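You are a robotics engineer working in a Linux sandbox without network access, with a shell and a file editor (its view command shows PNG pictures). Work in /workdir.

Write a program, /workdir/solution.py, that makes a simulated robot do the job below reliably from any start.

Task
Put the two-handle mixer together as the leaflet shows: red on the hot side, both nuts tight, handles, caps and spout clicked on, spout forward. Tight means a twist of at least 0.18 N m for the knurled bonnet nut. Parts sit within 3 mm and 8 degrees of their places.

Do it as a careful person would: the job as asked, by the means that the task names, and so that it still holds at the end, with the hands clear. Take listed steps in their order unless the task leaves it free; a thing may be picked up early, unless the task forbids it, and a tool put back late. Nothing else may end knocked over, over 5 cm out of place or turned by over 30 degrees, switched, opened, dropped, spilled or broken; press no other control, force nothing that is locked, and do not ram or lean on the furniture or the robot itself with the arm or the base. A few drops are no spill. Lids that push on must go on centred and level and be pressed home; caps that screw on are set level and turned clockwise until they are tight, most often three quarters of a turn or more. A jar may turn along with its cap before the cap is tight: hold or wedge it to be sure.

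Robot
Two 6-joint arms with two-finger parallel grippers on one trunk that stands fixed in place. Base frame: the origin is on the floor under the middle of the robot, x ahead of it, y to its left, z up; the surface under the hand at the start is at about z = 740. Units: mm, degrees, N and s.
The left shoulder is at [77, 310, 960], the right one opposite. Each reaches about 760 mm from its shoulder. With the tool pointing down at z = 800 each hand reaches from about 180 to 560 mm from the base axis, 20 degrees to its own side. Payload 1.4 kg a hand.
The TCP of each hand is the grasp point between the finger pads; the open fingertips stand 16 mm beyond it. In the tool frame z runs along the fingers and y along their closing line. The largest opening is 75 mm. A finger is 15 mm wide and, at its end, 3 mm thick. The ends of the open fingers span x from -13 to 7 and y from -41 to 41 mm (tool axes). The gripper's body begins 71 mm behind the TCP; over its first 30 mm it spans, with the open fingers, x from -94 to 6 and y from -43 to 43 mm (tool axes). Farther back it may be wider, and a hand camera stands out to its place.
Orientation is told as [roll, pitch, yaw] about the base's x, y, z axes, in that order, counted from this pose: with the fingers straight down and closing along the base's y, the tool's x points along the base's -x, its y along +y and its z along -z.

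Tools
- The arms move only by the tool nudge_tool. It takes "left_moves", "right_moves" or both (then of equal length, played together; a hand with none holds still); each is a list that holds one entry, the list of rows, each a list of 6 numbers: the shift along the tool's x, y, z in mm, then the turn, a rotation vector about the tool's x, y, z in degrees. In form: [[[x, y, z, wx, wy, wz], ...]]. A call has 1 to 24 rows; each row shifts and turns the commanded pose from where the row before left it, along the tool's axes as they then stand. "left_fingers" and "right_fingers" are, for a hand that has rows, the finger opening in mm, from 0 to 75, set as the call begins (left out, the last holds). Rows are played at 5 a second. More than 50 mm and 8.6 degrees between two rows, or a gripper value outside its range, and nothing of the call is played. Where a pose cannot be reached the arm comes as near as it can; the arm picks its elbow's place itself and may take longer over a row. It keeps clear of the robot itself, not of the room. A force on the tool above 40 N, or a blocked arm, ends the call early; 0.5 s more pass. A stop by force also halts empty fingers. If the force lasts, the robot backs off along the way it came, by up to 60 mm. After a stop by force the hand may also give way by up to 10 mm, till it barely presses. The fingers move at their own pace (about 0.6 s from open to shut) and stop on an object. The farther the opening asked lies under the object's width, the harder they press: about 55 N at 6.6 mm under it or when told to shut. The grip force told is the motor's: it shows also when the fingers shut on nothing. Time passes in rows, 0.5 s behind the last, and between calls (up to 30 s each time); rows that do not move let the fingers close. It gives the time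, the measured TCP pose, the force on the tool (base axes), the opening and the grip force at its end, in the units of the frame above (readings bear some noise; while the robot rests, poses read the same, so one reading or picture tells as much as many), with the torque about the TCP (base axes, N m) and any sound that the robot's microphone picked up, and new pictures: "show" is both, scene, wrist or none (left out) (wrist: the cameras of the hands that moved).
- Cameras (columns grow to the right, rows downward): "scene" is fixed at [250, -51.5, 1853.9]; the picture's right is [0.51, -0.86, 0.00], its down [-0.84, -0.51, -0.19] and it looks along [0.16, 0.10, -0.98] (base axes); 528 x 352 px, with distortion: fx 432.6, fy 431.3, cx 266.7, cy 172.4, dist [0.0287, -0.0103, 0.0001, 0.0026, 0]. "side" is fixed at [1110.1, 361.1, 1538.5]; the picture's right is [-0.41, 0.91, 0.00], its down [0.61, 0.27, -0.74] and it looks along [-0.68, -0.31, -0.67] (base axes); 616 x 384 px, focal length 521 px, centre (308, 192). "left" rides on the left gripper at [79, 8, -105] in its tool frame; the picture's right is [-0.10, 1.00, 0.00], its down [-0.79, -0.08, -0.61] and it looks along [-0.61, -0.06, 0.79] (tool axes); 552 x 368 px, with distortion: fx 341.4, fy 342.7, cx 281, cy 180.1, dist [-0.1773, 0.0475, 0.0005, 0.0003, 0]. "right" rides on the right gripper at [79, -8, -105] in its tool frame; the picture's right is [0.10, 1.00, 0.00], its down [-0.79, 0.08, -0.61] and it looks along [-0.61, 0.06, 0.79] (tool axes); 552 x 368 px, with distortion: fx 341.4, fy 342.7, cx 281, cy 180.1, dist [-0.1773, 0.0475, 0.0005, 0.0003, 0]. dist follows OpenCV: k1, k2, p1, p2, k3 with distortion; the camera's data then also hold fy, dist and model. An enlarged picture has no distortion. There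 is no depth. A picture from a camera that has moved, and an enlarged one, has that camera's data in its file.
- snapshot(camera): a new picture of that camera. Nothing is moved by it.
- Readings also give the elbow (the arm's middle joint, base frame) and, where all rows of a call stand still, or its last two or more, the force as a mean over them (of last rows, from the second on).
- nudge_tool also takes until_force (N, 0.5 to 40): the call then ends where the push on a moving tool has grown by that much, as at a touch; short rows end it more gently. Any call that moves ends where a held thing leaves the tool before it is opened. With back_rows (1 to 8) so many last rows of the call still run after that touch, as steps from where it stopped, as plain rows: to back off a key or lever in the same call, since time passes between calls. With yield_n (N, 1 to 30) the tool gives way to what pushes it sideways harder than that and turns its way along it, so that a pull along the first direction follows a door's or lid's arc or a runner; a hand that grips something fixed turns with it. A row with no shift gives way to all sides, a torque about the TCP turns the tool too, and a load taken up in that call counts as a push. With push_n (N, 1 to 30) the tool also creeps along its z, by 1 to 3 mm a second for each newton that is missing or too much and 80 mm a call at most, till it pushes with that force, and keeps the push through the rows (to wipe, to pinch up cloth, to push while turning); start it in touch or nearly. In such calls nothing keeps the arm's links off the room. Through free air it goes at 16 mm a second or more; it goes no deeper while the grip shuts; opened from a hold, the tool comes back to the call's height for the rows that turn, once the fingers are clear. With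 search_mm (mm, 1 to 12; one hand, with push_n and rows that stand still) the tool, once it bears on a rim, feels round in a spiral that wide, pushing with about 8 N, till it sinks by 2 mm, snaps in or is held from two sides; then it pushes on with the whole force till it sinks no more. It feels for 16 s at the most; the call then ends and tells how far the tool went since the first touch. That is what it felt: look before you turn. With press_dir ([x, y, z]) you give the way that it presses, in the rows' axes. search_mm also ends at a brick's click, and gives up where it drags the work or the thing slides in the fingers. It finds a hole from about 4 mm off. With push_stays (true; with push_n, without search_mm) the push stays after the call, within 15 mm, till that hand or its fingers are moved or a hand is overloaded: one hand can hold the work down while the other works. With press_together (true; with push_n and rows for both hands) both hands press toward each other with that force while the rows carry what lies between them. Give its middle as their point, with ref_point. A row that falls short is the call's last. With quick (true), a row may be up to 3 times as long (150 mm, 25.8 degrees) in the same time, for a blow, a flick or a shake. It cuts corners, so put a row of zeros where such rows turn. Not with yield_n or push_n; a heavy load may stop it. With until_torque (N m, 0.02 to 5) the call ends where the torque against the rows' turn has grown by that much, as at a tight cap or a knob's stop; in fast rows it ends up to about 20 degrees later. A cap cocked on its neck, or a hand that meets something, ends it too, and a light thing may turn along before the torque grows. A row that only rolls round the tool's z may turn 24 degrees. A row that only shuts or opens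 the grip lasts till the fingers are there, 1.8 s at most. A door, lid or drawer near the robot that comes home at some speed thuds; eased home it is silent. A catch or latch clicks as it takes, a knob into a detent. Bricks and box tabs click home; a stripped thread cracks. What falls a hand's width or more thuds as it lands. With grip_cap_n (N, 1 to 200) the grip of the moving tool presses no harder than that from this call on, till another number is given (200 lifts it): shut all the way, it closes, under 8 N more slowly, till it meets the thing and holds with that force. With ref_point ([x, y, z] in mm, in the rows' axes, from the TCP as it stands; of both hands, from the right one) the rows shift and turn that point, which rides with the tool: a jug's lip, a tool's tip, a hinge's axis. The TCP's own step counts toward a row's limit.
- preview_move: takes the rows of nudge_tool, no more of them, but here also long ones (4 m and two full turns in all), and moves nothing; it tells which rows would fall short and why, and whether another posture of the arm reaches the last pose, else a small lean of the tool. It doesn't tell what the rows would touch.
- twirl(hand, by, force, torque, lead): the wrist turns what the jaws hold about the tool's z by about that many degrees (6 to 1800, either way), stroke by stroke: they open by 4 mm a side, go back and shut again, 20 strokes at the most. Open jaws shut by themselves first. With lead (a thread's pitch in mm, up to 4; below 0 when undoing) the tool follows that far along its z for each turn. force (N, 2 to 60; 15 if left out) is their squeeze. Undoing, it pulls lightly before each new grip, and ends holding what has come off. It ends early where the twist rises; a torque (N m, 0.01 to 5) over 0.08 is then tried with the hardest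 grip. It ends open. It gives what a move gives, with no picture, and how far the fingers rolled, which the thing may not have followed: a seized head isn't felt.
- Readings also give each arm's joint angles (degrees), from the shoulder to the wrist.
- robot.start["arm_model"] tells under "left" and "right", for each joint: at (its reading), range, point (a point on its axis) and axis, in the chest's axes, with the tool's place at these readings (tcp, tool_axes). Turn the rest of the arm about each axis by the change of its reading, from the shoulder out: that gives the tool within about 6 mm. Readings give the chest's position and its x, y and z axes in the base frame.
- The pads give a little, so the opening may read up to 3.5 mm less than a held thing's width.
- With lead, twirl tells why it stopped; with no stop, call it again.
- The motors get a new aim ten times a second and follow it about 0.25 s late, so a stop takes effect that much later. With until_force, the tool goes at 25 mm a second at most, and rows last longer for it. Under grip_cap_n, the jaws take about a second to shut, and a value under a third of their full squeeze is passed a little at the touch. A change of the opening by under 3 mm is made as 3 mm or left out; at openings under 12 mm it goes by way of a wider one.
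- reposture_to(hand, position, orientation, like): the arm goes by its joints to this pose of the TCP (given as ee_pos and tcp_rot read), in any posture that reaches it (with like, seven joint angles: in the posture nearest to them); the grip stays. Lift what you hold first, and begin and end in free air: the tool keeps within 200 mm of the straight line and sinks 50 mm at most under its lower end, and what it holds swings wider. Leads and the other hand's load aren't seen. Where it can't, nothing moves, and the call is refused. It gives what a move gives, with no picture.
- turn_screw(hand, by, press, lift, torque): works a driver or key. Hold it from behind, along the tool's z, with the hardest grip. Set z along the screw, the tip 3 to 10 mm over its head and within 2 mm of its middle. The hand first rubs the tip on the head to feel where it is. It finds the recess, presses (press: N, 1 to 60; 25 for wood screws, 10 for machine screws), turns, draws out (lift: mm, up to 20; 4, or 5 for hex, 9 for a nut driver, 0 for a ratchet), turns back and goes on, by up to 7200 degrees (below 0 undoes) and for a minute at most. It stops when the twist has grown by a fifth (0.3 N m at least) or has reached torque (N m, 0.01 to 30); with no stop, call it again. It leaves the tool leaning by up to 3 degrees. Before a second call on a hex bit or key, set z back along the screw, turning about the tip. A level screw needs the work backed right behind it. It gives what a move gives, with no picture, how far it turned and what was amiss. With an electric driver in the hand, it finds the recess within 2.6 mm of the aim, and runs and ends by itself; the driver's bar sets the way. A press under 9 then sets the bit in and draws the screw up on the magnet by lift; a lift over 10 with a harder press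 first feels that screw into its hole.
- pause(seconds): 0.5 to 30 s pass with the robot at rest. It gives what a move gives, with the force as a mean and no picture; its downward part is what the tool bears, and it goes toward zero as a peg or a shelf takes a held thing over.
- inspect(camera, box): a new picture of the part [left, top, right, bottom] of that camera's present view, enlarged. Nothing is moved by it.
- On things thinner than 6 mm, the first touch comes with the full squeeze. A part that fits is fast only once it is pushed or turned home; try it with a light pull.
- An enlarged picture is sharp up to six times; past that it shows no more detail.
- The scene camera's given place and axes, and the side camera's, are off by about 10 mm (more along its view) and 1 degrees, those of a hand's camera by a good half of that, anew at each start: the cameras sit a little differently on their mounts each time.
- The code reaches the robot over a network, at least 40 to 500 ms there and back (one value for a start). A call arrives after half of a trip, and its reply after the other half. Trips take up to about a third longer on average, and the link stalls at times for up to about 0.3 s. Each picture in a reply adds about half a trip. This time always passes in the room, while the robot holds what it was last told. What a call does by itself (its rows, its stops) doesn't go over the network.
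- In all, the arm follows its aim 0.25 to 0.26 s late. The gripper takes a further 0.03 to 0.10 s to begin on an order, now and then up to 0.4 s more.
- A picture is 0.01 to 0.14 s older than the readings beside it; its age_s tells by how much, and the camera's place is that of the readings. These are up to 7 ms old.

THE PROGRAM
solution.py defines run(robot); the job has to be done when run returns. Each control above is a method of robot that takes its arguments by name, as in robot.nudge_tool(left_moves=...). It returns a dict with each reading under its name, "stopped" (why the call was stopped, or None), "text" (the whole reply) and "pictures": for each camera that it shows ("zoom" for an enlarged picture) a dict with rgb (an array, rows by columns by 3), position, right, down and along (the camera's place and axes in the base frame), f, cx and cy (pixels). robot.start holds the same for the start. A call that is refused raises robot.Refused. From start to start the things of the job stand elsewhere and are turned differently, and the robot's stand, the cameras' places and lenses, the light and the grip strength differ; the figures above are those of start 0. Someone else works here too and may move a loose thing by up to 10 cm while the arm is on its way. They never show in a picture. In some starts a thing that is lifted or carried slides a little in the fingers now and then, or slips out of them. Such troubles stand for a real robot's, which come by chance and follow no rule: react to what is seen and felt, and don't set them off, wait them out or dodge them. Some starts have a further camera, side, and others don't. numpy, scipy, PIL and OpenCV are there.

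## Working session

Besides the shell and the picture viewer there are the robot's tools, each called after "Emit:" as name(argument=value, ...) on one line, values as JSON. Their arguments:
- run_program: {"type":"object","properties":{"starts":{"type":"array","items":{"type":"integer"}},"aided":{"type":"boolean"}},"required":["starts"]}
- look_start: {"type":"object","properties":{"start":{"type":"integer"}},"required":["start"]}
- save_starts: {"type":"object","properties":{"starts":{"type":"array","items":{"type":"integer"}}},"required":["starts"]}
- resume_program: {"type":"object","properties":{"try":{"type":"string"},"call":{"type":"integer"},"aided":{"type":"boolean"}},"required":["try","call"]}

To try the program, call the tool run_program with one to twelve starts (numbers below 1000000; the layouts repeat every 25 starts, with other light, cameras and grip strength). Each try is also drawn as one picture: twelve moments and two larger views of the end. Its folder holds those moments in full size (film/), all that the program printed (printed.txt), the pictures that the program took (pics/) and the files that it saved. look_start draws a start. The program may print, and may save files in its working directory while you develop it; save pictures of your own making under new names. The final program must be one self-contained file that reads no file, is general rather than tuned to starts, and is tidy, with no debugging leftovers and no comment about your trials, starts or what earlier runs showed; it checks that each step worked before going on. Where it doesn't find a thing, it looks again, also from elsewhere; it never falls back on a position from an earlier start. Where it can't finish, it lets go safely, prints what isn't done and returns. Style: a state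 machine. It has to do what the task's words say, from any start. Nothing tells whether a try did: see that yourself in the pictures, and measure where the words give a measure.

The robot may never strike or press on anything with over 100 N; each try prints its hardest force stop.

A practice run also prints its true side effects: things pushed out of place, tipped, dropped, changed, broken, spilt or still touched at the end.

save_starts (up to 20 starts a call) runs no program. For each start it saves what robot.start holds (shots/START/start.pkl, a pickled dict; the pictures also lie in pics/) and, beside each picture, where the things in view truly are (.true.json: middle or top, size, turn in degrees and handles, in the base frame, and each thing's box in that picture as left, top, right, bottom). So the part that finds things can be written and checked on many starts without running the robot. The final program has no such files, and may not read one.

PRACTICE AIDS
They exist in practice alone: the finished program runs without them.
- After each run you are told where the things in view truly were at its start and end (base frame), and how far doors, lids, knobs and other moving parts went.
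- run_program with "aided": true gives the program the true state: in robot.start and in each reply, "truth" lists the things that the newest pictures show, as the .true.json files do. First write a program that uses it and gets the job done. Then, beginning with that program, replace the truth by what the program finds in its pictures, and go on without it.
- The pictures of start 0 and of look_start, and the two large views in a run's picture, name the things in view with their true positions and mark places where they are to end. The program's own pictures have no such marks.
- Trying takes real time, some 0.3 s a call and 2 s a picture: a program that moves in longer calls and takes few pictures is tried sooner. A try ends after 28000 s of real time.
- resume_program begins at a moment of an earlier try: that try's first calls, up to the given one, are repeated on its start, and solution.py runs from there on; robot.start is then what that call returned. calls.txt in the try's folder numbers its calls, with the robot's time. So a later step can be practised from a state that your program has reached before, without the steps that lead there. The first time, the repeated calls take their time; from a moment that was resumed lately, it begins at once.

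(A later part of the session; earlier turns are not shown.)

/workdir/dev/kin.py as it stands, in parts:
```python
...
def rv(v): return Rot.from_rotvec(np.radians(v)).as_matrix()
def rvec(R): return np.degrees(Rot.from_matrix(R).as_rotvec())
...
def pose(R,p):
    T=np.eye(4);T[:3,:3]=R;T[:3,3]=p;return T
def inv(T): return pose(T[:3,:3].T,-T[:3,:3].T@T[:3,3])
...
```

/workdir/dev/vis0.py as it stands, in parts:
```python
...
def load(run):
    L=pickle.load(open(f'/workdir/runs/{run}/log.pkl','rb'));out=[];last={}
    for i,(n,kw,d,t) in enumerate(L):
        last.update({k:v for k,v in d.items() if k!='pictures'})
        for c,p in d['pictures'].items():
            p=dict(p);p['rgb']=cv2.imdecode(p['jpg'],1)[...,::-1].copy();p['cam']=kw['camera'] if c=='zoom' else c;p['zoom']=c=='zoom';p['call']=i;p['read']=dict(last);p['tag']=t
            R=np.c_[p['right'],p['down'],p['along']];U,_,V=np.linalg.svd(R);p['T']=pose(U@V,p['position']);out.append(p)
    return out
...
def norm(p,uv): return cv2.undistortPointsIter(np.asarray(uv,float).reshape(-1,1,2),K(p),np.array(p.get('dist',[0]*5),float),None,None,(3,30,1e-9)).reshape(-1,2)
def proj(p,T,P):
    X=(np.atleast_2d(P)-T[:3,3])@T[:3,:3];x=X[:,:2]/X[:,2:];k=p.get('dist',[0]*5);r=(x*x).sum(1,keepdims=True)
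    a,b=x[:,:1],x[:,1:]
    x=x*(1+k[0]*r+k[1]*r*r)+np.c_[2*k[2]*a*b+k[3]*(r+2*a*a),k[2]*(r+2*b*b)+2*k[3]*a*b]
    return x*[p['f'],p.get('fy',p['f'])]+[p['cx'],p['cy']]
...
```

```bash
cd /workdir; cat > dev/shape.py <<'E'
import cv2
from scipy.spatial import ConvexHull
def apply(T,P): return np.asarray(P,float)@T[:3,:3].T+T[:3,3]
def unit(v): return v/np.maximum(np.linalg.norm(v,axis=-1,keepdims=True),1e-9)
def corners(lo,hi): return np.array([[x,y,z] for x in (lo[0],hi[0]) for y in (lo[1],hi[1]) for z in (lo[2],hi[2])],float)
class Shape:
    def __init__(s):
        s.P=np.zeros((0,3));s.t=np.zeros((0,3));s.g=np.zeros(0,int);s.S=np.zeros((0,9));s.solids=[];s.n=0
    def line(s,pts,step=2.,n=None):
        for a,b in zip(np.array(pts[:-1],float),np.array(pts[1:],float)):
            k=n or max(1,round(np.linalg.norm(b-a)/step));u=(np.arange(k)[:,None]+.5)/k
            s._add(a+u*(b-a),np.tile(unit(b-a),(k,1)))
        return s
    def _add(s,P,t): s.P=np.r_[s.P,P];s.t=np.r_[s.t,t];s.g=np.r_[s.g,[s.n]*len(P)];s.n+=1
    def ring(s,r,z,at=(0,0),arc=(0,360),n=40):
        a=np.radians(arc[0]+(arc[1]-arc[0])*(np.arange(n)+.5)/n);c,d=np.cos(a),np.sin(a)
        s._add(np.c_[at[0]+r*c,at[1]+r*d,z+0*a],np.c_[-d,c,0*a]);return s
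    def tube(s,a,b,ra,rb,n=8):
        a,b=np.array(a,float),np.array(b,float);u=(np.arange(n)[:,None]+.5)/n;L=np.linalg.norm(b-a)
        s.S=np.r_[s.S,np.c_[a+u*(b-a),np.tile(unit(b-a),(n,1)),ra+u*(rb-ra),np.full(n,(rb-ra)/L),np.full(n,s.n)]];s.n+=2;return s
    def hull(s,pts,profile=None):
        s.solids.append((np.unique(ConvexHull(pts).equations.round(5),axis=0),profile));return s
    def turned(s,outer,bore=None,at=(0,0),n=8):
        o=np.array(outer,float)
        for (r0,z0),(r1,z1) in zip(o[:-1],o[1:]):
            if z1-z0>2.4: s.tube([*at,z0],[*at,z1],r0,r1,n)
        r=o[:,0].max()
        return s.hull(corners([at[0]-r,at[1]-r,o[0,1]],[at[0]+r,at[1]+r,o[-1,1]]),(at,o,bore or (0,0)))
    def contour(s,eye):
        C,a,r,k=s.S[:,:3],s.S[:,3:6],s.S[:,6:7],s.S[:,7:8]
        e=eye-C;h=(e*a).sum(1,keepdims=True);v=e-h*a;d=np.linalg.norm(v,axis=1,keepdims=True)+1e-9;v=v/d;w=np.cross(a,v)
        c=np.clip((r+k*h)/d,-1,1);n=np.sqrt(1-c*c);o=np.r_[c*v+n*w,c*v-n*w]
        g=s.S[:,8].astype(int)
        return np.r_[s.P,np.r_[C,C]+np.r_[r,r]*o],np.r_[s.t,unit(np.r_[a,a]+np.r_[k,k]*o)],np.r_[s.g,g,g+1]
    def hides(s,P,eye,m=.35):
        D=eye-P;out=np.zeros(len(P),bool)
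        for E,prof in s.solids:
            a=D@E[:,:3].T;b=-(P@E[:,:3].T+E[:,3]+m);a[np.abs(a)<1e-9]=1e-9;u=b/a
            lo=np.where(a<0,u,0).max(1).clip(0);hi=np.where(a>0,u,1).min(1);i=np.nonzero((lo<hi)&~out)[0]
            if prof is not None and len(i):
                at,o,(rb,zb)=prof
                X=P[i,None]+D[i,None]*(lo[i,None]+(hi-lo)[i,None]*np.linspace(0,1,40)**1.5)[...,None]
                r=np.hypot(X[...,0]-at[0],X[...,1]-at[1]);z=X[...,2]
                R=np.minimum(np.interp(z-m,o[:,1],o[:,0]),np.interp(z+m,o[:,1],o[:,0]))
                i=i[((r<R-m)&((r>rb+m)|(z<zb-m)|(rb==0))).any(1)]
            out[i]=True
        return out
E
cat > dev/dims.py <<'E'
import sys;sys.path.insert(0,'/workdir/dev')
from vis0 import *
exec(open('/workdir/dev/shape.py').read())
from scipy.optimize import least_squares
def tw(v): return pose(rv(v[3:6]),v[:3])
def body(d):
    s=Shape();H=d['H'];D=d['D'];y=d['y'];W=d['wx'];bx,by=d['bx'],d['by']
    s.hull(corners([-125,-55,0],[125,55,H]))
    s.line([[-bx,-by,d['bz']],[bx,-by,d['bz']],[bx,by,d['bz']],[-bx,by,d['bz']],[-bx,-by,d['bz']]],n=20)
    for k in (-1,1):
        x0,x1=k*d['l0'],k*d['l1']
        s.line([[x0,d['ly0'],H],[x1,d['ly0'],H],[x1,d['ly1'],H],[x0,d['ly1'],H],[x0,d['ly0'],H]],n=8)
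        x0,x1=k*d['s0'],k*d['s1'];f=d['sy']
        s.line([[x0,f,d['sz0']],[x1,f,d['sz0']],[x1,f,d['sz1']],[x0,f,d['sz1']],[x0,f,d['sz0']]],n=8)
        s.turned([(d['wr'],D),(d['wr'],d['wz']-14),(d['wr2'],d['wz']-13),(d['wr2'],d['wz']-1)],(9,60),at=(k*W,y))
        s.ring(d['wi'],d['wiz'],(k*W,y));s.ring(d['wo'],d['wz'],(k*W,y));s.ring(d['wr'],D,(k*W,y))
        s.line([[-d['dx'],y+k*d['dy'],d['dz']],[d['dx'],y+k*d['dy'],d['dz']]],n=30)
    s.hull(corners([-80,y-28,H],[80,y+28,D]))
    s.turned([(d['cr'],D),(d['cr'],d['cz']-1)],(9.5,55),at=(0,y));s.ring(d['ci'],d['ciz'],(0,y));s.ring(d['co'],d['cz'],(0,y));s.ring(d['cr'],D,(0,y))
    s.turned([(d['gr'],D),(d['gr'],d['gz'])],(3,55),at=(0,d['gy']));s.ring(d['gr'],d['gz'],(0,d['gy']))
    return s
BODY=dict(H=36,D=50,y=8,wx=76,bx=124.3,by=54.3,bz=35,l0=58,l1=102,ly0=-50,ly1=-30,s0=60,s1=100,sy=-55.3,sz0=10,sz1=26,wr=12,wr2=12,wz=86,wi=9,wiz=85,wo=11.5,dx=70,dy=29,dz=49,cr=15,cz=76,ci=9.5,ciz=75,co=14,gr=6,gz=78,gy=30)
def getviews():
    P,X=pickle.load(open('/workdir/tmp/ba0.pkl','rb'))
    Z=[p for p in load('007_start0') if p['zoom']];n=len(P)
    for z in Z:
        b=min(P[-15:],key=lambda p:np.linalg.norm(p['T']-z['T']));z['Tb']=b['Tb'];z['n']=b['n']
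    return [p for p in P+Z if p['n']>60],X
def world(Tb,x):
    T=Tb.copy();T[:3,3]=(T[:3,3]-[500,0,800])*(1+x[6]/100);T=tw(x)@T;T[:3,3]+=[500,0,800];return T
def draw(p,T,items,sc=2):
    im=cv2.resize(p['rgb'],None,fx=sc,fy=sc,interpolation=cv2.INTER_CUBIC)
    for s,O in items:
        C=inv(O)@T;P,t,g=s.contour(C[:3,3]);P=P[~s.hides(P,C[:3,3])];P=P[apply(inv(C),P)[:,2]>20]
        for u in (proj(p,C,P)+.5)*sc-.5:
            if np.abs(u).max()<5000: cv2.circle(im,tuple(int(v) for v in u*16),16,(255,0,255),-1,cv2.LINE_AA,4)
    return im[::-1,::-1]
def save(ims,cols,f='/workdir/tmp/a.png'):
    h=max(i.shape[0] for i in ims);w=max(i.shape[1] for i in ims);M=np.zeros((h*((len(ims)+cols-1)//cols),w*cols,3),np.uint8)
    for j,i in enumerate(ims): M[j//cols*h:j//cols*h+i.shape[0],j%cols*w:j%cols*w+i.shape[1]]=i
    cv2.imwrite(f,M[...,::-1])
def match(p,C,s,R):
    P,t,g=s.contour(C[:3,3]);u=proj(p,C,P);d=unit(proj(p,C,P+.1*t)-u);n=np.c_[-d[:,1],d[:,0]]
    X=apply(inv(C),P)
    ok=~s.hides(P,C[:3,3])&(X[:,2]>30)&(np.abs(X[:,:2]/X[:,2:])<1.1).all(1)&(u>R+2).all(1)&(u<np.array(p['rgb'].shape[1::-1])-R-2).all(1)
    i=np.nonzero(ok)[0]
    if len(i)<10: return None
    if 'f32' not in p: p['f32']=cv2.GaussianBlur(p['rgb'].astype(np.float32),(0,0),.7)
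    k=np.arange(-R-1,R+1.1,.5);G=(u[i,None]+n[i,None]*k[:,None]).astype(np.float32)
    v=cv2.remap(p['f32'],G[...,0],G[...,1],cv2.INTER_CUBIC);e=np.linalg.norm(v[:,2:]-v[:,:-2],axis=2);k=k[1:-1]
    pk=(e[:,1:-1]>=e[:,2:])&(e[:,1:-1]>=e[:,:-2]);sc=e[:,1:-1]*pk*np.exp(-k[1:-1]**2/(2*(R*.6)**2));j=sc.argmax(1)+1;a=np.arange(len(i))
    l,m,r=e[a,j-1],e[a,j],e[a,j+1];off=k[j]+.25*(l-r)/np.minimum(l-2*m+r,-1e-6)
    dark=v.max(2).min(1)
    ok=(m>8)&(sc.max(1)>0)
    return i[ok],(u[i]+n[i]*off[:,None])[ok],n[i][ok]
if __name__=='__main__':
    V,X=getviews();x=np.array([-5.13,-1.17,-14.07,-0.45,1.57,2.1,1.8])
    B=pose(rv([0,0,-128]),[537,-52,740]);Z=[p for p in V if p['zoom']]
    save([draw(p,world(p['Tb'],x),[(body(BODY),B)],1.4) for p in [V[8],V[30],Z[0],Z[3]]],2)
E
python3 dev/dims.py
```

```text
(no output)
```

View /workdir/tmp/a.png

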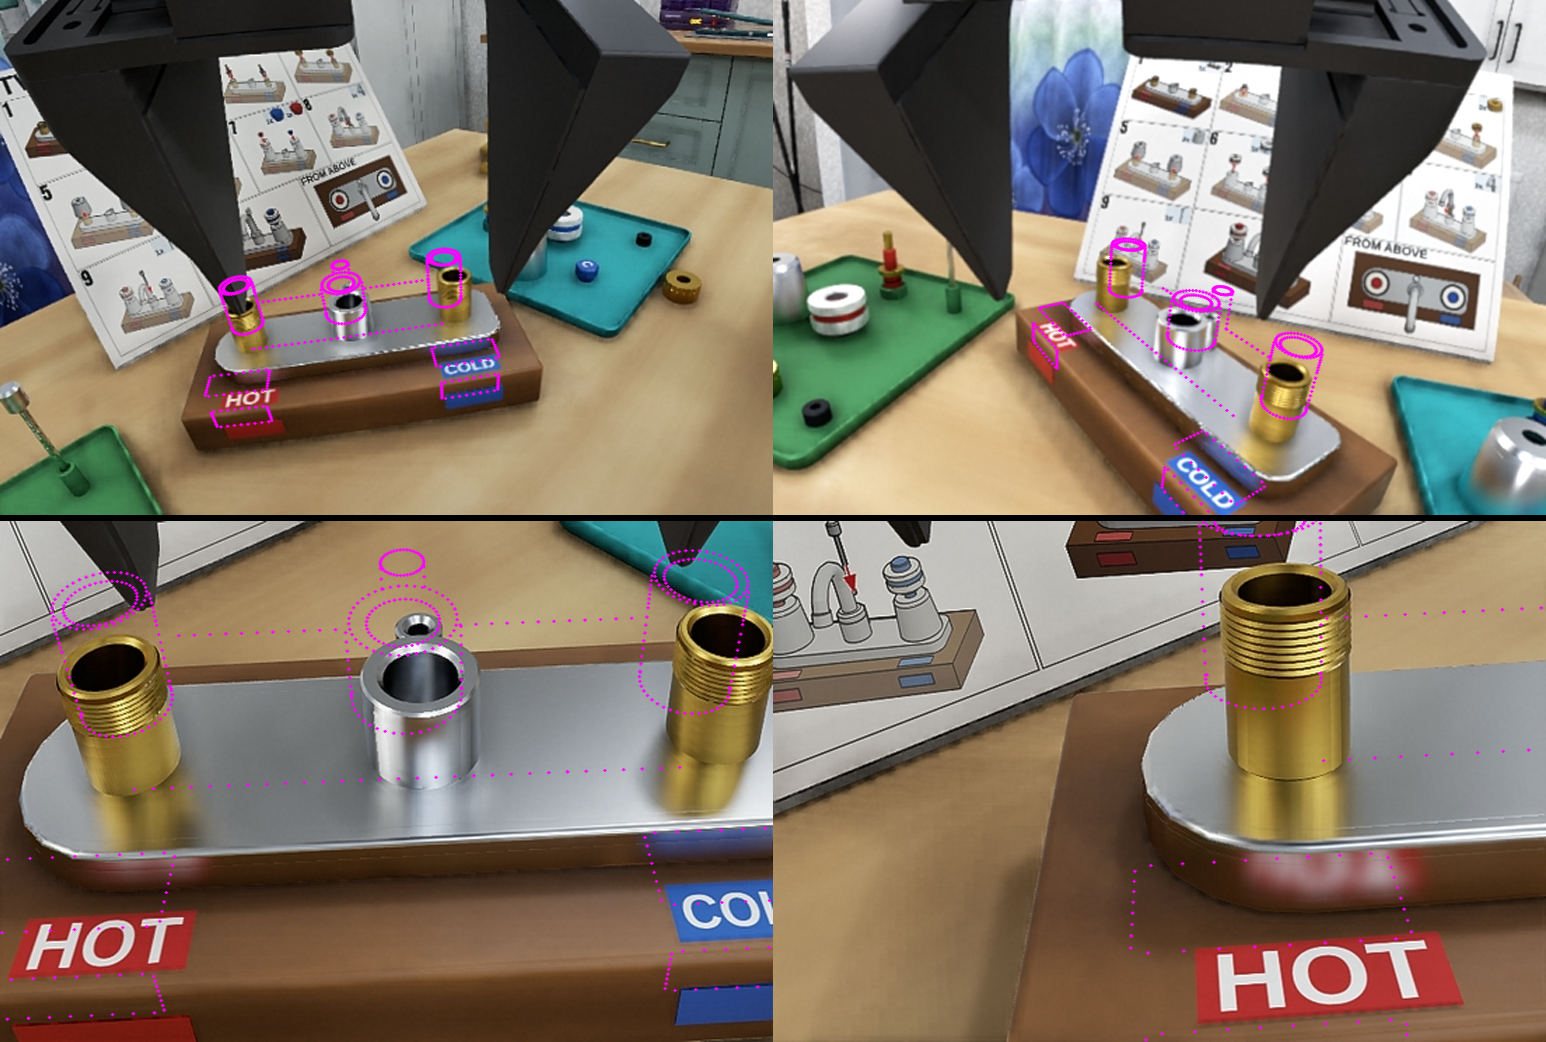

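```bash
cd /workdir; rm tmp/a.png; cat >> dev/dims.py <<'E'
def fit(V,x,make,d,O,free,gauge,Rs,pose_free=False):
    """make(d) -> shape. Returns gauge, dims, pose."""
    d=dict(d)
    for R in Rs:
        s=make(d);M=[]
        for p in V:
            m=match(p,inv(O)@world(p['Tb'],x),s,R*(2 if p['zoom'] else 1))
            if m: M.append((p,m))
        ng=7 if gauge else 0
        def res(v):
            e=dict(d);e.update(zip(free,v[10:]));s=make(e);out=[];Q=pose(np.eye(3),v[7:10]*pose_free)@O
            for p,(i,u,n) in M:
                C=inv(Q)@world(p['Tb'],v[:7] if gauge else x);P=s.contour(C[:3,3])[0][i]
                out.append(((proj(p,C,P)-u)*n).sum(1)/(2 if p['zoom'] else 1))
            return np.concatenate(out)
        v=np.r_[x,0,0,0,[d[k] for k in free]];r=res(v);J=np.zeros((len(r),len(v)))
        for k in range(len(v)):
            if (k<7 and not gauge) or (7<=k<10 and not pose_free): continue
            w=v.copy();w[k]+=.01;J[:,k]=(res(w)-r)/.01
        dv=np.zeros(len(v));lam=np.full(len(v),1.);
        if gauge==1: lam[6]=1e6
        if pose_free==2: lam[9]=1e6
        for it in range(8):
            w=1/(1+((r+J@dv)/(R*.25))**2);dv=-np.linalg.solve(J.T@(J*w[:,None])+np.diag(lam),J.T@(w*r))
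        v=v+dv;x=v[:7];d.update(zip(free,v[10:]));O=pose(np.eye(3),v[7:10])@O
    print('med',np.median(np.abs(r)),len(r),'gauge',x,'pose',O[:3,3],{k:round(float(d[k]),2) for k in free})
    return x,d,O
E
sed -i 's/s.hull(corners(\[-125,-55,0\],\[125,55,H\]))/s.hull(corners([-124,-54,0],[124,54,H-1]))/' dev/dims.py
cat > tmp/t.py <<'E'
import sys;sys.path.insert(0,'dev')
from dims import *
V,X=getviews();x=np.array([-5.13,-1.17,-1.,-0.45,1.0,2.1,1.8])
B=pose(rv([0,0,-128]),[537,-52,740]);Z=[p for p in V if p['zoom']]
U=[p for p in V if not p['zoom']][2:50]+Z[:4]
x,d,_=fit(U[::2],x,body,BODY,B,[],1,[14,12,10,8,6,6])
x,d,_=fit(U,x,body,d,B,[k for k in d if k not in('wz',)],1,[6,5,4,3,3,2])
pickle.dump((x,d),open('tmp/body.pkl','wb'))
save([draw(p,world(p['Tb'],x),[(body(d),B)],1.4) for p in [V[8],V[30],Z[0],Z[3]]],2)
E
time python3 tmp/t.py
```

```text
med 1.2971539646387147 14853 gauge [ 8.32 -5.34 -6.17 -0.15  1.43  1.56  1.8 ] pose [537. -52. 740.] {}
med 0.34415869414805983 27013 gauge [ 8.71 -5.86 -4.75 -0.24  0.86  1.8   1.8 ] pose [537. -52. 740.] {'H': 37.17, 'D': 52.95, 'y': 8.23, 'wx': 76.63, 'bx': 125.55, 'by': 54.03, 'bz': 37.23, 'l0': 59.49, 'l1': 96.17, 'ly0': -47.0, 'ly1': -28.17, 's0': 59.84, 's1': 104.82, 'sy': -51.99, 'sz0': 5.14, 'sz1': 18.71, 'wr': 11.89, 'wr2': 12.24, 'wi': 8.5, 'wiz': 86.0, 'wo': 8.5, 'dx': 70.0, 'dy': 30.11, 'dz': 51.44, 'cr': 14.88, 'cz': 78.34, 'ci': 9.16, 'ciz': 77.55, 'co': 15.18, 'gr': 2.56, 'gz': 74.45, 'gy': 30.06}
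real	0m10.019s
user	0m10.967s
sys	0m0.212s
```

View /workdir/tmp/a.png

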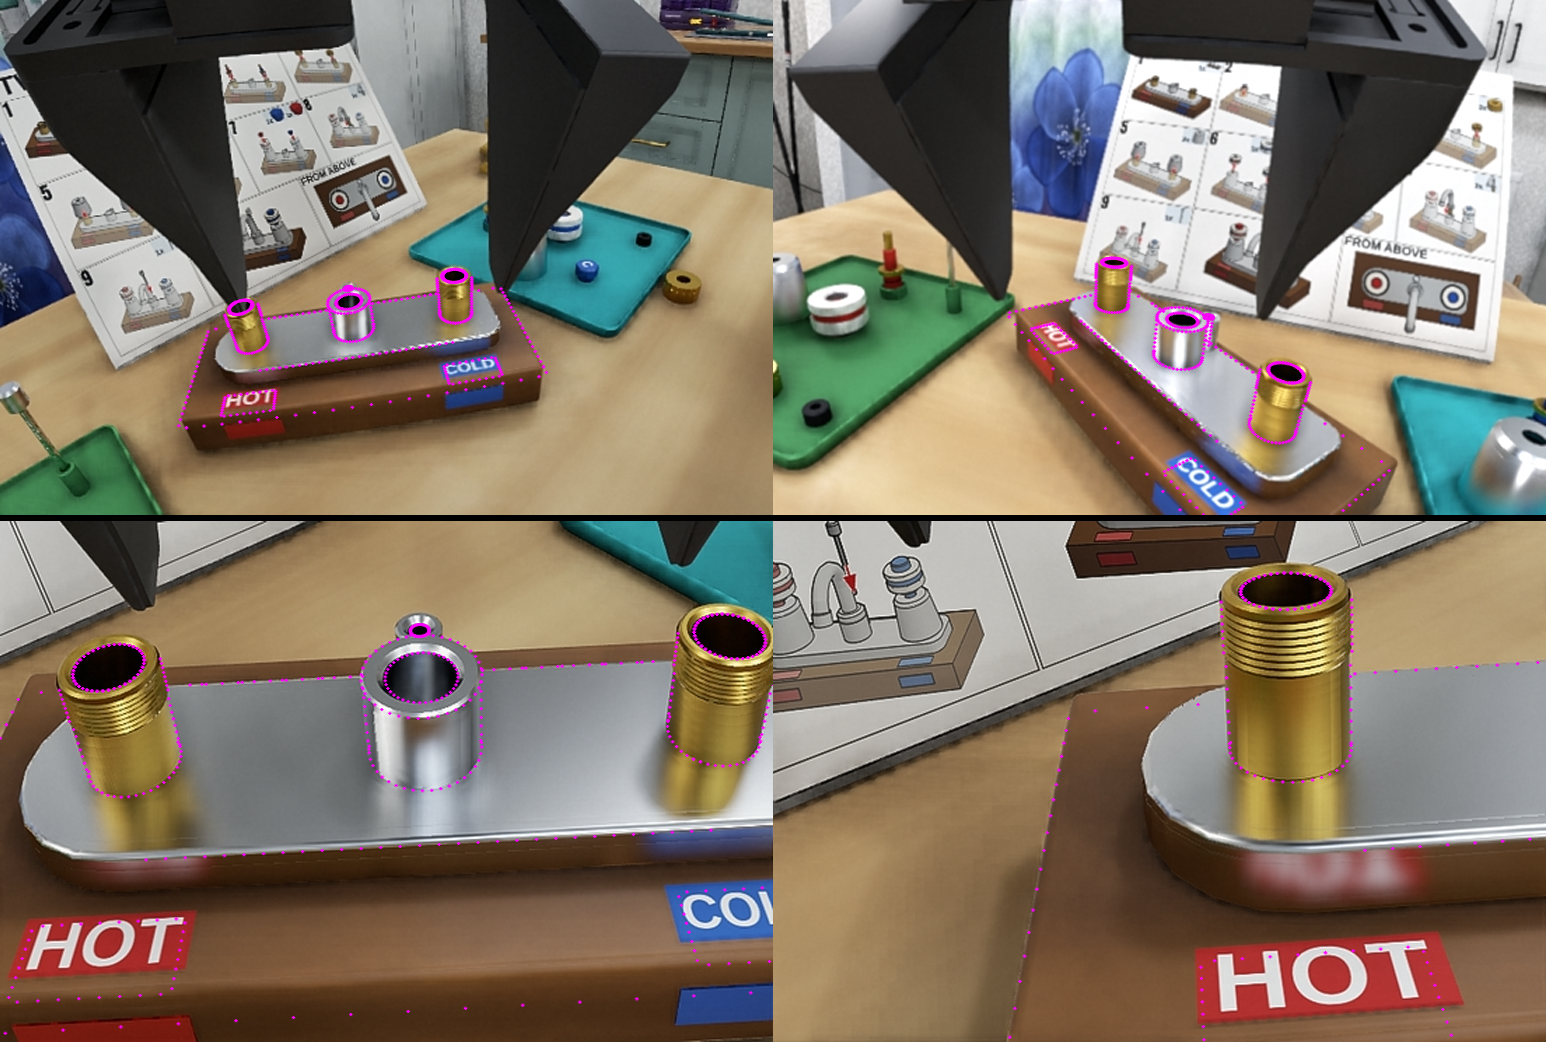

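```bash
cd /workdir; rm tmp/a.png; cat > tmp/t.py <<'E'
import sys;sys.path.insert(0,'dev')
from dims import *
V,X=getviews();x,d=pickle.load(open('tmp/body.pkl','rb'))
B=pose(rv([0,0,-128]),[537,-52,740]);U=[p for p in V if not p['zoom']][2:50]
def rect(fn,a,b,s=5,sel=U):
    g=np.meshgrid(np.arange(a[0],a[1],1/s),np.arange(b[1],b[0],-1/s));W=fn(g[0].ravel(),g[1].ravel());st=[]
    for p in sel:
        uv=proj(p,inv(B)@world(p['Tb'],x),W).reshape(*g[0].shape,2).astype(np.float32)
        st.append(cv2.remap(p['rgb'].astype(np.float32),uv[...,0],uv[...,1],cv2.INTER_LINEAR,borderValue=(np.nan,)*3))
    st=np.array(st);m=np.nanmedian(st,0);return m,np.nanmean(np.abs(st-m))
def grid(m,a,b,s=5):
    m=np.nan_to_num(m).astype(np.uint8).copy()
    for v in range(a[0],a[1],10):
        cv2.line(m,((v-a[0])*s,0),((v-a[0])*s,6),(255,255,255));cv2.putText(m,str(v),((v-a[0])*s-8,16),0,.33,(255,255,255))
    for v in range(b[0],b[1],10):
        cv2.line(m,(0,(b[1]-v)*s),(6,(b[1]-v)*s),(255,255,255));cv2.putText(m,str(v),(8,(b[1]-v)*s+3),0,.33,(255,255,255))
    return m
best=min((rect(lambda u,v:np.c_[u,v,0*u+H],(-105,-55),(-52,-25),2)[1],H) for H in np.arange(34,44,.25));print(best);H=best[1]
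best=min((rect(lambda u,v:np.c_[u,0*u+f,v],(-105,-55),(5,35),2)[1],f) for f in np.arange(-60,-50,.25));print(best);f=best[1]
ims=[grid(rect(lambda u,v:np.c_[u,v,0*u+H],(-140,140),(-70,70))[0],(-140,140),(-70,70)),
grid(rect(lambda u,v:np.c_[u,0*u+f,v],(-140,140),(-10,50))[0],(-140,140),(-10,50)),
grid(rect(lambda u,v:np.c_[u,v,0*u+52],(-140,140),(-30,50))[0],(-140,140),(-30,50))]
cv2.imwrite('tmp/a.png',np.vstack(ims)[...,::-1])
E
time python3 tmp/t.py 2>&1 | grep -v Warn
```

```text
(np.float32(26.968964), np.float64(39.25))
(np.float32(37.445175), np.float64(-50.25))
real	0m53.885s
user	0m57.456s
sys	0m8.750s
```

View /workdir/tmp/a.png

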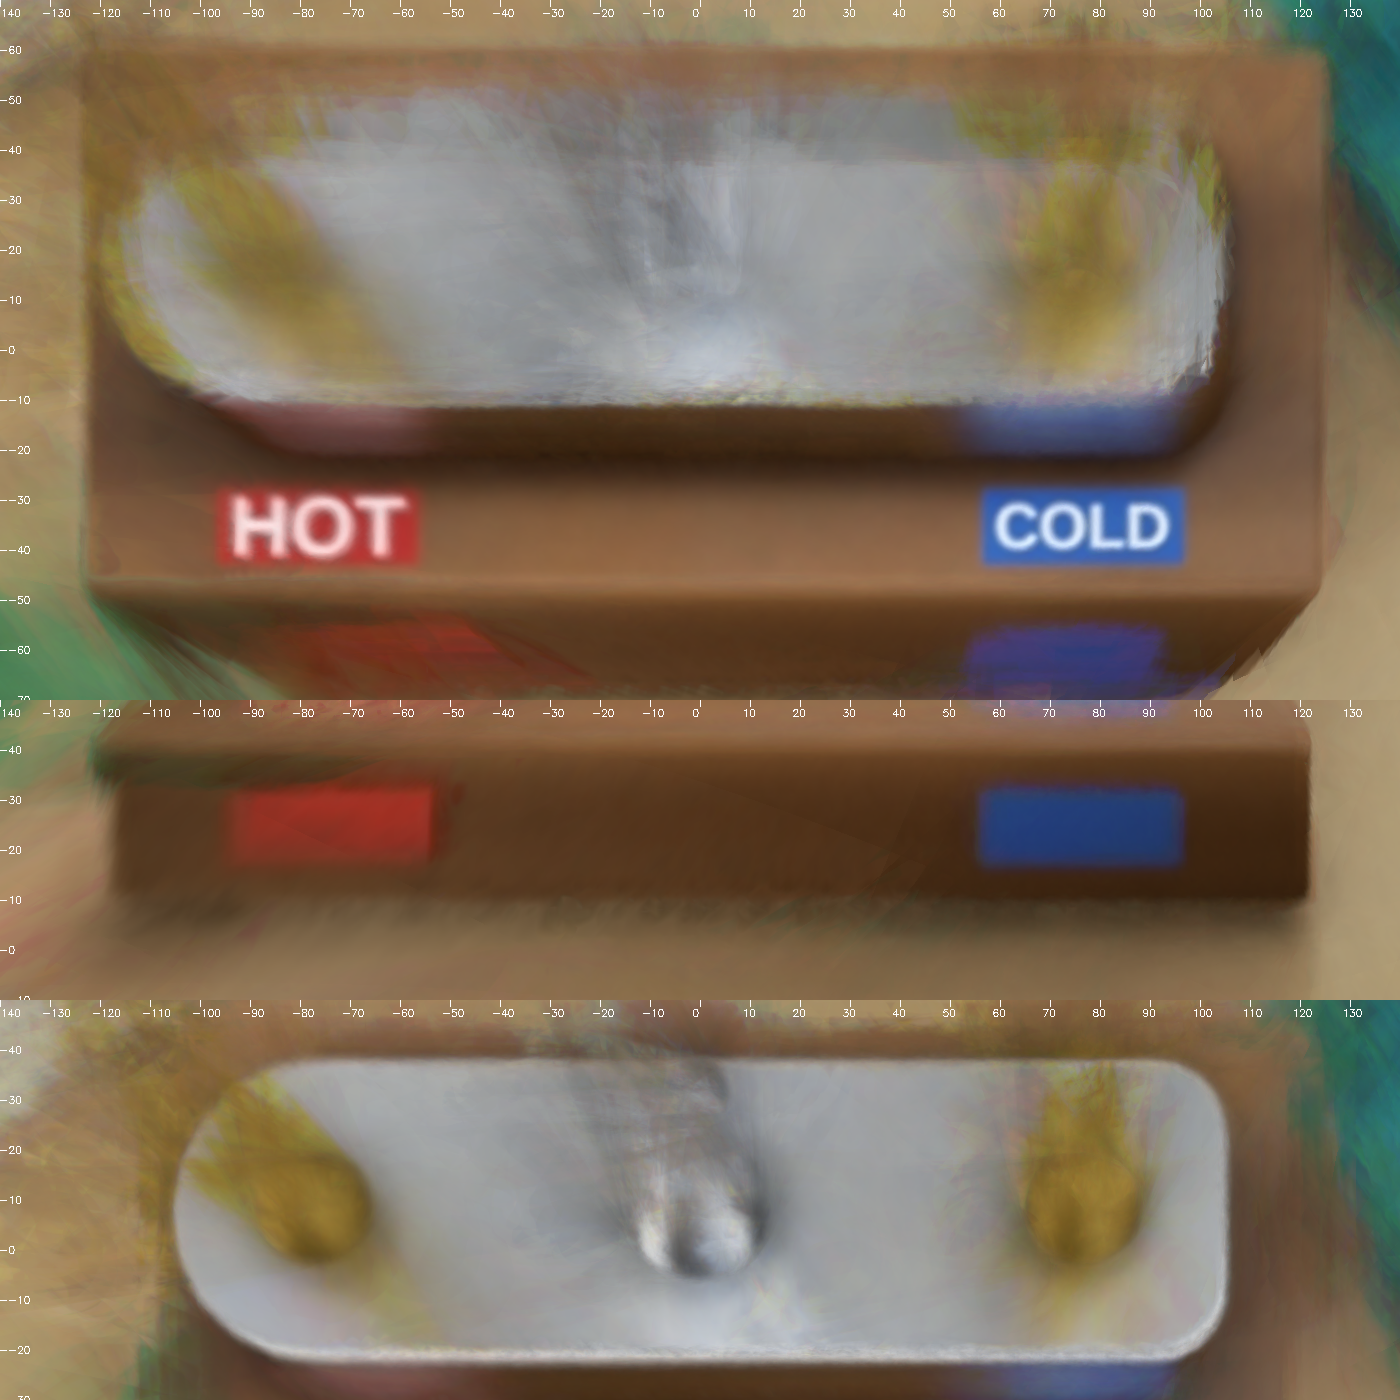

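```bash
cd /workdir; rm tmp/a.png; cat > dev/find0.py <<'E'
def twist(v): return pose(rv(v[3:6]),v[:3])
def untwist(T): return np.r_[T[:3,3],rvec(T[:3,:3])]
def motion(P):
    """How points move for each of the six small motions of their frame (mm, degrees)."""
    J=np.zeros((len(P),3,6));J[:,:,:3]=np.eye(3)
    for k in range(3): J[:,:,3+k]=np.radians(np.cross(np.eye(3)[k],P))
    return J
class Picture:
    def __init__(s,d):
        s.rgb=np.asarray(d['rgb']);s.size=np.array(s.rgb.shape[1::-1]);s.f=np.array([d['f'],d.get('fy',d['f'])]);s.c=np.array([d['cx'],d['cy']])
        s.k=np.array(d.get('dist',np.zeros(5)),float);s.im=cv2.GaussianBlur(s.rgb.astype(np.float32),(0,0),.7);s.cache={}
    def project(s,X):
        x=X[...,:2]/np.maximum(X[...,2:],1.);x=x/np.maximum(1,np.linalg.norm(x,axis=-1,keepdims=True)/1.5);a,b=x[...,0],x[...,1];r=a*a+b*b;k=s.k;m=1+k[0]*r+k[1]*r*r
        return np.stack([a*m+2*k[2]*a*b+k[3]*(r+2*a*a),b*m+k[2]*(r+2*b*b)+2*k[3]*a*b],-1)*s.f+s.c
    def grain(s,blur):
        if 0 not in s.cache:
            gx,gy=(cv2.Sobel(s.im,cv2.CV_32F,*o,scale=1/8) for o in ((1,0),(0,1)))
            xx,yy,xy=(gx*gx).sum(2),(gy*gy).sum(2),(gx*gy).sum(2)
            top=cv2.dilate(xx+yy,np.ones((3,3)))+25
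            s.cache[0]=np.dstack([(xx-yy)/top,2*xy/top])
        if blur not in s.cache: s.cache[blur]=cv2.GaussianBlur(s.cache[0],(0,0),blur)*np.sqrt(1+blur*blur)
        return s.cache[blur]
def sample(im,u):
    u=u.astype(np.float32);return cv2.remap(im,u[...,0],u[...,1],cv2.INTER_LINEAR)
def outline(pic,shape,T,blockers=()):
    eye=inv(T)[:3,3];P,t,g=shape.contour(eye);X=apply(T,P);u=pic.project(X)
    ok=(X[:,2]>20)&(u>3).all(1)&(u<pic.size-4).all(1);ok[ok]=~shape.hides(P[ok],eye)
    for b,B in blockers: ok[ok]=~b.hides(apply(inv(B),X[ok]),inv(B)[:3,3],-.5)
    P,t,g,X,u=P[ok],t[ok],g[ok],X[ok],u[ok]
    d=unit(pic.project(apply(T,P+.1*t))-u);n=np.c_[-d[:,1],d[:,0]]
    M=np.swapaxes(T[:3,:3]@motion(P),1,2)
    J=np.swapaxes(pic.project(X[:,None]+.01*M)-u[:,None],1,2)*100
    return P,u,n,J,g
def refine(pic,shape,T,T0,info,blockers,reach=(3,2,2),noise=1.2):
    for R in reach:
        P,u,n,J,g=outline(pic,shape,T,blockers)
        if len(P)<12: return T,np.zeros((6,6)),0.
        k=np.arange(-R-1,R+1.1,.5);v=sample(pic.im,u[:,None]+n[:,None]*k[:,None]);e=np.linalg.norm(v[:,2:]-v[:,:-2],axis=2)
        l,m,r=e[:,:-2],e[:,1:-1],e[:,2:];at=k[2:-2]+.25*(l-r)/np.minimum(l-2*m+r,-1e-3)
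        good=((m>=l)&(m>r))*m*m/(m*m+64)*(m/(m.max(1,keepdims=True)+1e-3))
        A=np.einsum('ni,nij->nj',n,J);d=np.zeros(6);e0=untwist(inv(T)@T0);rows=np.arange(len(P))
        for s in (R*.6,R*.4,R*.3,.5):
            res=at-(A@d)[:,None];w=good/(1+(res/s)**2)**2;j=w.argmax(1);w=w[rows,j]/noise**2
            H=A.T@(A*w[:,None]);d=np.linalg.solve(H+info,A.T@(w*at[rows,j])+info@e0)
        T=T@twist(d)
    return T,H,agreement(pic,shape,T,blockers)
def agreement(pic,shape,T,blockers=()):
    P,u,n,J,g=outline(pic,shape,T,blockers)
    if len(P)<12: return 0.
    v=sample(pic.grain(0),u[None])[0];return float(np.mean(v[:,0]*(n[:,0]**2-n[:,1]**2)+v[:,1]*2*n[:,0]*n[:,1]))
def locate(pic,shape,T0,cov,blockers=(),count=1500,tries=4):
    rng=np.random.default_rng(0);info=np.linalg.inv(cov);L=np.linalg.cholesky(cov)
    P,u,n,J,g=outline(pic,shape,T0,blockers)
    if len(P)<12: return T0,np.zeros((6,6)),0.
    i=rng.permutation(len(P))[:250];P,u,n,J=P[i],u[i],n[i],J[i];way=np.c_[n[:,0]**2-n[:,1]**2,2*n[:,0]*n[:,1]].astype(np.float32)
    B=(J@L).reshape(-1,6);val,vec=np.linalg.eigh(B.T@B/len(P));px=np.sqrt(np.maximum(val,1e-9));L=L@vec
    Z=rng.normal(size=(count,6))*1.2;Z[0]=0;span=px.max()/4
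    while True:
        D=Z@L.T;Rm=Rot.from_rotvec(np.radians(D[:,3:])).as_matrix()
        X=(P@np.swapaxes(T0[:3,:3]@Rm,1,2)+(D[:,:3]@T0[:3,:3].T+T0[:3,3])[:,None]).astype(np.float32)
        blur=max([0]+[b for b in (1,2,3,4,6) if b<=span*.8])
        sc=(sample(pic.grain(blur),pic.project(X))*way).sum(2).mean(1)-.004*(Z*Z).sum(1)
        best=[]
        for j in np.argsort(-sc)[:300]:
            if not best or np.linalg.norm((Z[best]-Z[j])*px,axis=1).min()>max(span*.7,1.5): best.append(j)
            if len(best)==24: break
        if span<1: break
        Z=Z[best];Z=np.r_[Z,Z[(rng.random(count)**2*len(Z)).astype(int)]+rng.normal(size=(count,6))*np.minimum(span/px,.6)];span*=.6
    out=[refine(pic,shape,T0@twist(L@Z[j]),T0,info,blockers) for j in best[:tries]]
    def worth(o): e=untwist(inv(T0)@o[0]);return o[2]-.004*e@info@e
    return max(out,key=worth)
E
cat >> dev/dims.py <<'E'
exec(open('/workdir/dev/find0.py').read())
def seat(d):
    s=Shape().turned([(d['r'],0),(d['r'],9)],(3,0));s.ring(d['rt'],d['zt']);s.ring(d['rb'],d['zb']);return s
def cap(d):
    s=Shape().turned([(d['p'],0),(d['p'],d['z1']),(d['r'],d['z1']),(d['r'],d['z2']),(d['rt'],16)]);s.ring(d['r'],d['z1']);s.ring(d['r'],d['z2']);s.ring(d['rt'],16);s.ring(d['p'],d['z0']);return s
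def nut(d):
    s=Shape().turned([(d['r'],0),(d['r'],16)],(d['h'],0));s.ring(d['rt'],17);s.ring(d['h'],17);s.ring(d['r'],d['z0']);return s
def bell(d):
    s=Shape().turned([(d['r0'],0),(d['r1'],d['z1']),(d['rt'],49)],(d['h'],0));s.ring(d['rt'],49);s.ring(d['h'],49);s.ring(d['r1'],d['z1']);s.ring(d['r0'],d['z0']);return s
def handle(d):
    s=Shape().turned([(8,0),(8,d['z0']),(d['r'],d['z0']),(d['r'],d['z1']),(d['rb'],d['z1']),(d['rb'],d['z2']),(d['r'],d['z2']),(d['r'],30),(d['rt'],31)],(d['h'],d['zh']))
    for r,z in [('r','z0'),('rb','z1'),('r','z2'),('h','zh')]: s.ring(d[r],d[z])
    s.ring(d['rt'],31);s.ring(d['hc'],31);return s
def cart(d):
    s=Shape().turned([(d['r0'],0),(d['r0'],d['z1']),(d['rf'],d['z1']),(d['rf'],d['z2']),(d['r1'],d['z2']),(d['r1'],d['z3']),(d['r2'],d['z3']),(d['r2'],61)])
    for r,z in [('rf','z1'),('rf','z2'),('r1','z2'),('r1','z3'),('r2','z3'),('rt','zt')]: s.ring(d[r],d[z],n=24)
    return s
def rod(d):
    s=Shape().turned([(d['r'],25),(d['r'],d['z1']),(d['rk'],d['z1']),(d['rk'],d['z2'])],n=16);s.ring(d['rk'],d['z1'],n=24);s.ring(d['rt'],100,n=24);s.ring(d['rk'],d['z2'],n=24);return s
PARTS=dict(seat=(seat,dict(r=8,rt=7.5,zt=9.5,rb=7.5,zb=.5),[(442,146,744),(445,-380,744)]),
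cap=(cap,dict(p=8,z1=7,r=11,z2=14.5,rt=9.7,z0=.5),[(459,366,740),(465,-280,744)]),
nut=(nut,dict(r=16.3,h=6.5,rt=15.7,z0=0),[(441,205,744),(383,-313,740)]),
bell=(bell,dict(r0=25,r1=21,z1=45,rt=17.5,h=6.5,z0=0),[(525,290,744),(525,-260,744)]),
handle=(handle,dict(z0=7,r=21.7,z1=16,rb=20.5,z2=23,rt=21,h=8.3,zh=23,hc=9.5),[(529,220,744),(525,-340,744)]),
cart=(cart,dict(r0=8,z1=21,rf=11.5,z2=24.5,r1=5.7,z3=44,r2=4,rt=3.3,zt=62),[(600,230,744),(600,-315,744)]),
rod=(rod,dict(r=2.3,z1=85,rk=7,z2=98,rt=5),[(600,160,744)]))
E
cat > tmp/t.py <<'E'
import sys;sys.path.insert(0,'dev')
from dims import *
V,X=getviews();x,d=pickle.load(open('tmp/body.pkl','rb'))
x[:3]+=rv([0,0,-128])@[0,-5,-3]
for p in V: p['pic']=Picture(p)
est=[];tru=[]
for name,(mk,d,ps) in PARTS.items():
    s=mk(d)
    for c in ps:
        O=pose(np.eye(3),c);H=np.zeros((3,3));res=[]
        for p in V:
            if p['zoom']: continue
            T=inv(world(p['Tb'],x))@O
            if np.linalg.norm(T[:3,3])>430: continue
            T2,I,sc=locate(p['pic'],s,T,np.diag([25,25,25,.01,.01,.01]),count=500,tries=2)
            if sc>.35:
                W=world(p['Tb'],x);q=(W@T2@[0,0,s.P[:,2].mean(),1])[:3]-[0,0,s.P[:,2].mean()];e=W[:3,3]-[0,0,s.P[:,2].mean()];v=unit(q-e);res.append((q,np.eye(3)-.99*np.outer(v,v)))
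        if len(res)<3: print(name,'few');continue
        q=np.median([r[0] for r in res],0)
        for it in range(10):
            w=[1/(1+(r[0]-q)@r[1]@(r[0]-q)/.25) for r in res];q=np.linalg.solve(sum(a*r[1] for a,r in zip(w,res)),sum(a*r[1]@r[0] for a,r in zip(w,res)))
        print(name,c,len(res),q-c,np.mean(w));est.append(q);tru.append(c)
est,tru=np.array(est),np.array(tru)
c0=np.array([500,0,800.])
r=least_squares(lambda v:(apply(tw(v),(est-c0)*(1+v[6]/100))+c0-tru).ravel(),np.zeros(7),loss='soft_l1',f_scale=.5);v=r.x;print(v,r.fun.reshape(-1,3))
G=tw(v)@pose(rv(x[3:6]),x[:3]*(1+v[6]/100));x=np.r_[untwist(G),((1+x[6]/100)*(1+v[6]/100)-1)*100];print(x)
np.save('tmp/gauge.npy',x)
E
time python3 tmp/t.py 2>&1 | grep -v Warn
```

```text
seat (442, 146, 744) 10 [ 1.26 -0.34 -0.87] 0.7030488723103601
seat few
cap few
cap (465, -280, 744) 14 [ 0.8  -2.99 -2.46] 0.7608406447220923
nut (441, 205, 744) 5 [ 1.4   0.5  -1.02] 0.8390889991377184
nut few
bell (525, 290, 744) 6 [ 1.22  0.54 -0.41] 0.5756479731182983
bell (525, -260, 744) 25 [ 1.4  -3.2  -2.51] 0.4751726895958913
handle (529, 220, 744) 14 [ 2.22  0.41 -0.59] 0.6266263366367981
handle (525, -340, 744) 4 [ 1.01 -3.62 -1.55] 0.5824374271285534
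cart (600, 230, 744) 4 [3.12 0.41 0.61] 0.6903438232736135
cart few
rod (600, 160, 744) 17 [ 3.08 -0.52 -1.36] 0.7550207202335804
[-1.37  1.4   0.94 -0.18  0.19  0.1  -0.71] [[-0.15 -0.24  0.22]
 [-0.03  0.17 -0.13]
 [-0.11  0.17 -0.11]
 [-1.03 -0.23 -0.04]
 [ 0.11 -0.07 -0.44]
 [ 0.06  0.13 -0.03]
 [-0.13  0.08  0.76]
 [ 0.44  0.19  0.9 ]
 [ 0.52 -0.24 -0.84]]
[ 3.35 -1.37 -6.76 -0.42  1.06  1.9   1.08]
real	0m8.155s
user	0m7.324s
sys	0m0.776s
```

```bash
cd /workdir; cat > tmp/t.py <<'E'
import sys;sys.path.insert(0,'dev')
from dims import *
V,X=getviews();x=np.load('tmp/gauge.npy')
B=pose(rv([0,0,-128]),[537,-52,740]);Z=[p for p in V if p['zoom']]
U=[p for p in V if not p['zoom']][2:50]+Z[:4]
d=dict(BODY);d.update(H=36.5,D=50,y=3,wx=76,bx=124,by=54,bz=35.5,l0=56,l1=96,ly0=-48,ly1=-32,s0=56,s1=96,sy=-55.3,sz0=12,sz1=28,wi=8.5,wiz=84.5,wo=11.5,wz=85,dy=30,dz=49,cz=76,ci=9.2,ciz=75,co=15,gz=73,gy=25,gr=6)
x,d,B=fit(U,x,body,d,B,[k for k in d if k!='dx'],0,[3,3,2,2,1.5,1.5],2)
pickle.dump((x,d,B),open('tmp/body.pkl','wb'))
ims=[draw(p,world(p['Tb'],x),[(body(d),B)],1) for p in [V[8],Z[0],Z[1]]]
for (name,(mk,d,ps)),z in zip(PARTS.items(),[10,11,9,6,7,4,5]):
    O=pose(np.eye(3),ps[0]);W=[p for p in V[-30:] if np.linalg.norm(world(p['Tb'],x)[:3,3]-O[:3,3])<300]
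    _,d,O=fit(W,x,mk,d,O,[],0,[5,4,3],1)
    print(name);_,d,O=fit(W,x,mk,d,O,list(d),0,[3,3,2,2,1.5],1)
    ims.append(draw(Z[z],world(Z[z]['Tb'],x),[(mk(d),O)],1))
save(ims[:3]+ims[4:],3)
E
time python3 tmp/t.py 2>&1 | grep -v Warn | grep -v '{}' | sed 's/gauge.*pose/pose/'
```

```text
med 0.37225725501775897 29064 pose [537.74 -52.04 740.  ] {'H': 37.56, 'D': 51.09, 'y': 0.19, 'wx': 75.99, 'bx': 124.76, 'by': 54.58, 'bz': 35.33, 'l0': 55.89, 'l1': 96.14, 'ly0': -50.4, 'ly1': -35.08, 's0': 55.98, 's1': 96.13, 'sy': -55.92, 'sz0': 12.91, 'sz1': 27.41, 'wr': 11.81, 'wr2': 12.16, 'wz': 85.49, 'wi': 8.5, 'wiz': 83.99, 'wo': 10.09, 'dy': 29.87, 'dz': 49.46, 'cr': 14.82, 'cz': 76.25, 'ci': 9.06, 'ciz': 75.46, 'co': 15.09, 'gr': 4.85, 'gz': 72.17, 'gy': 25.0}
seat
med 0.17474466562270363 165 pose [441.52 146.19 744.96] {'r': 8.19, 'rt': 8.14, 'zt': 8.94, 'rb': 7.5, 'zb': 0.5}
cap
med 0.22541542816908272 280 pose [458.61 367.32 739.7 ] {'p': 8.24, 'z1': 6.92, 'r': 11.0, 'z2': 14.52, 'rt': 9.46, 'z0': 0.89}
nut
med 0.15812060236930833 281 pose [441.07 205.26 743.72] {'r': 16.19, 'h': 6.46, 'rt': 15.81, 'z0': 0.12}
bell
med 0.23136018216610207 1069 pose [525.36 290.57 743.13] {'r0': 24.98, 'r1': 21.16, 'z1': 45.36, 'rt': 18.27, 'h': 6.57, 'z0': -0.06}
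handle
med 0.23467698227615447 1558 pose [529.56 220.28 742.95] {'z0': 8.05, 'r': 21.68, 'z1': 17.44, 'rb': 20.54, 'z2': 24.22, 'rt': 21.38, 'h': 9.28, 'zh': 23.38, 'hc': 9.64}
cart
med 0.28757978230715503 816 pose [601.15 230.35 743.63] {'r0': 8.37, 'z1': 21.81, 'rf': 11.34, 'z2': 26.39, 'r1': 5.69, 'z3': 44.09, 'r2': 3.92, 'rt': 2.9, 'zt': 60.72}
rod
med 0.2972878441214593 463 pose [599.44 160.66 742.3 ] {'r': 2.36, 'z1': 85.32, 'rk': 6.31, 'z2': 98.43, 'rt': 2.52}
real	0m11.220s
user	0m12.056s
sys	0m0.334s
```

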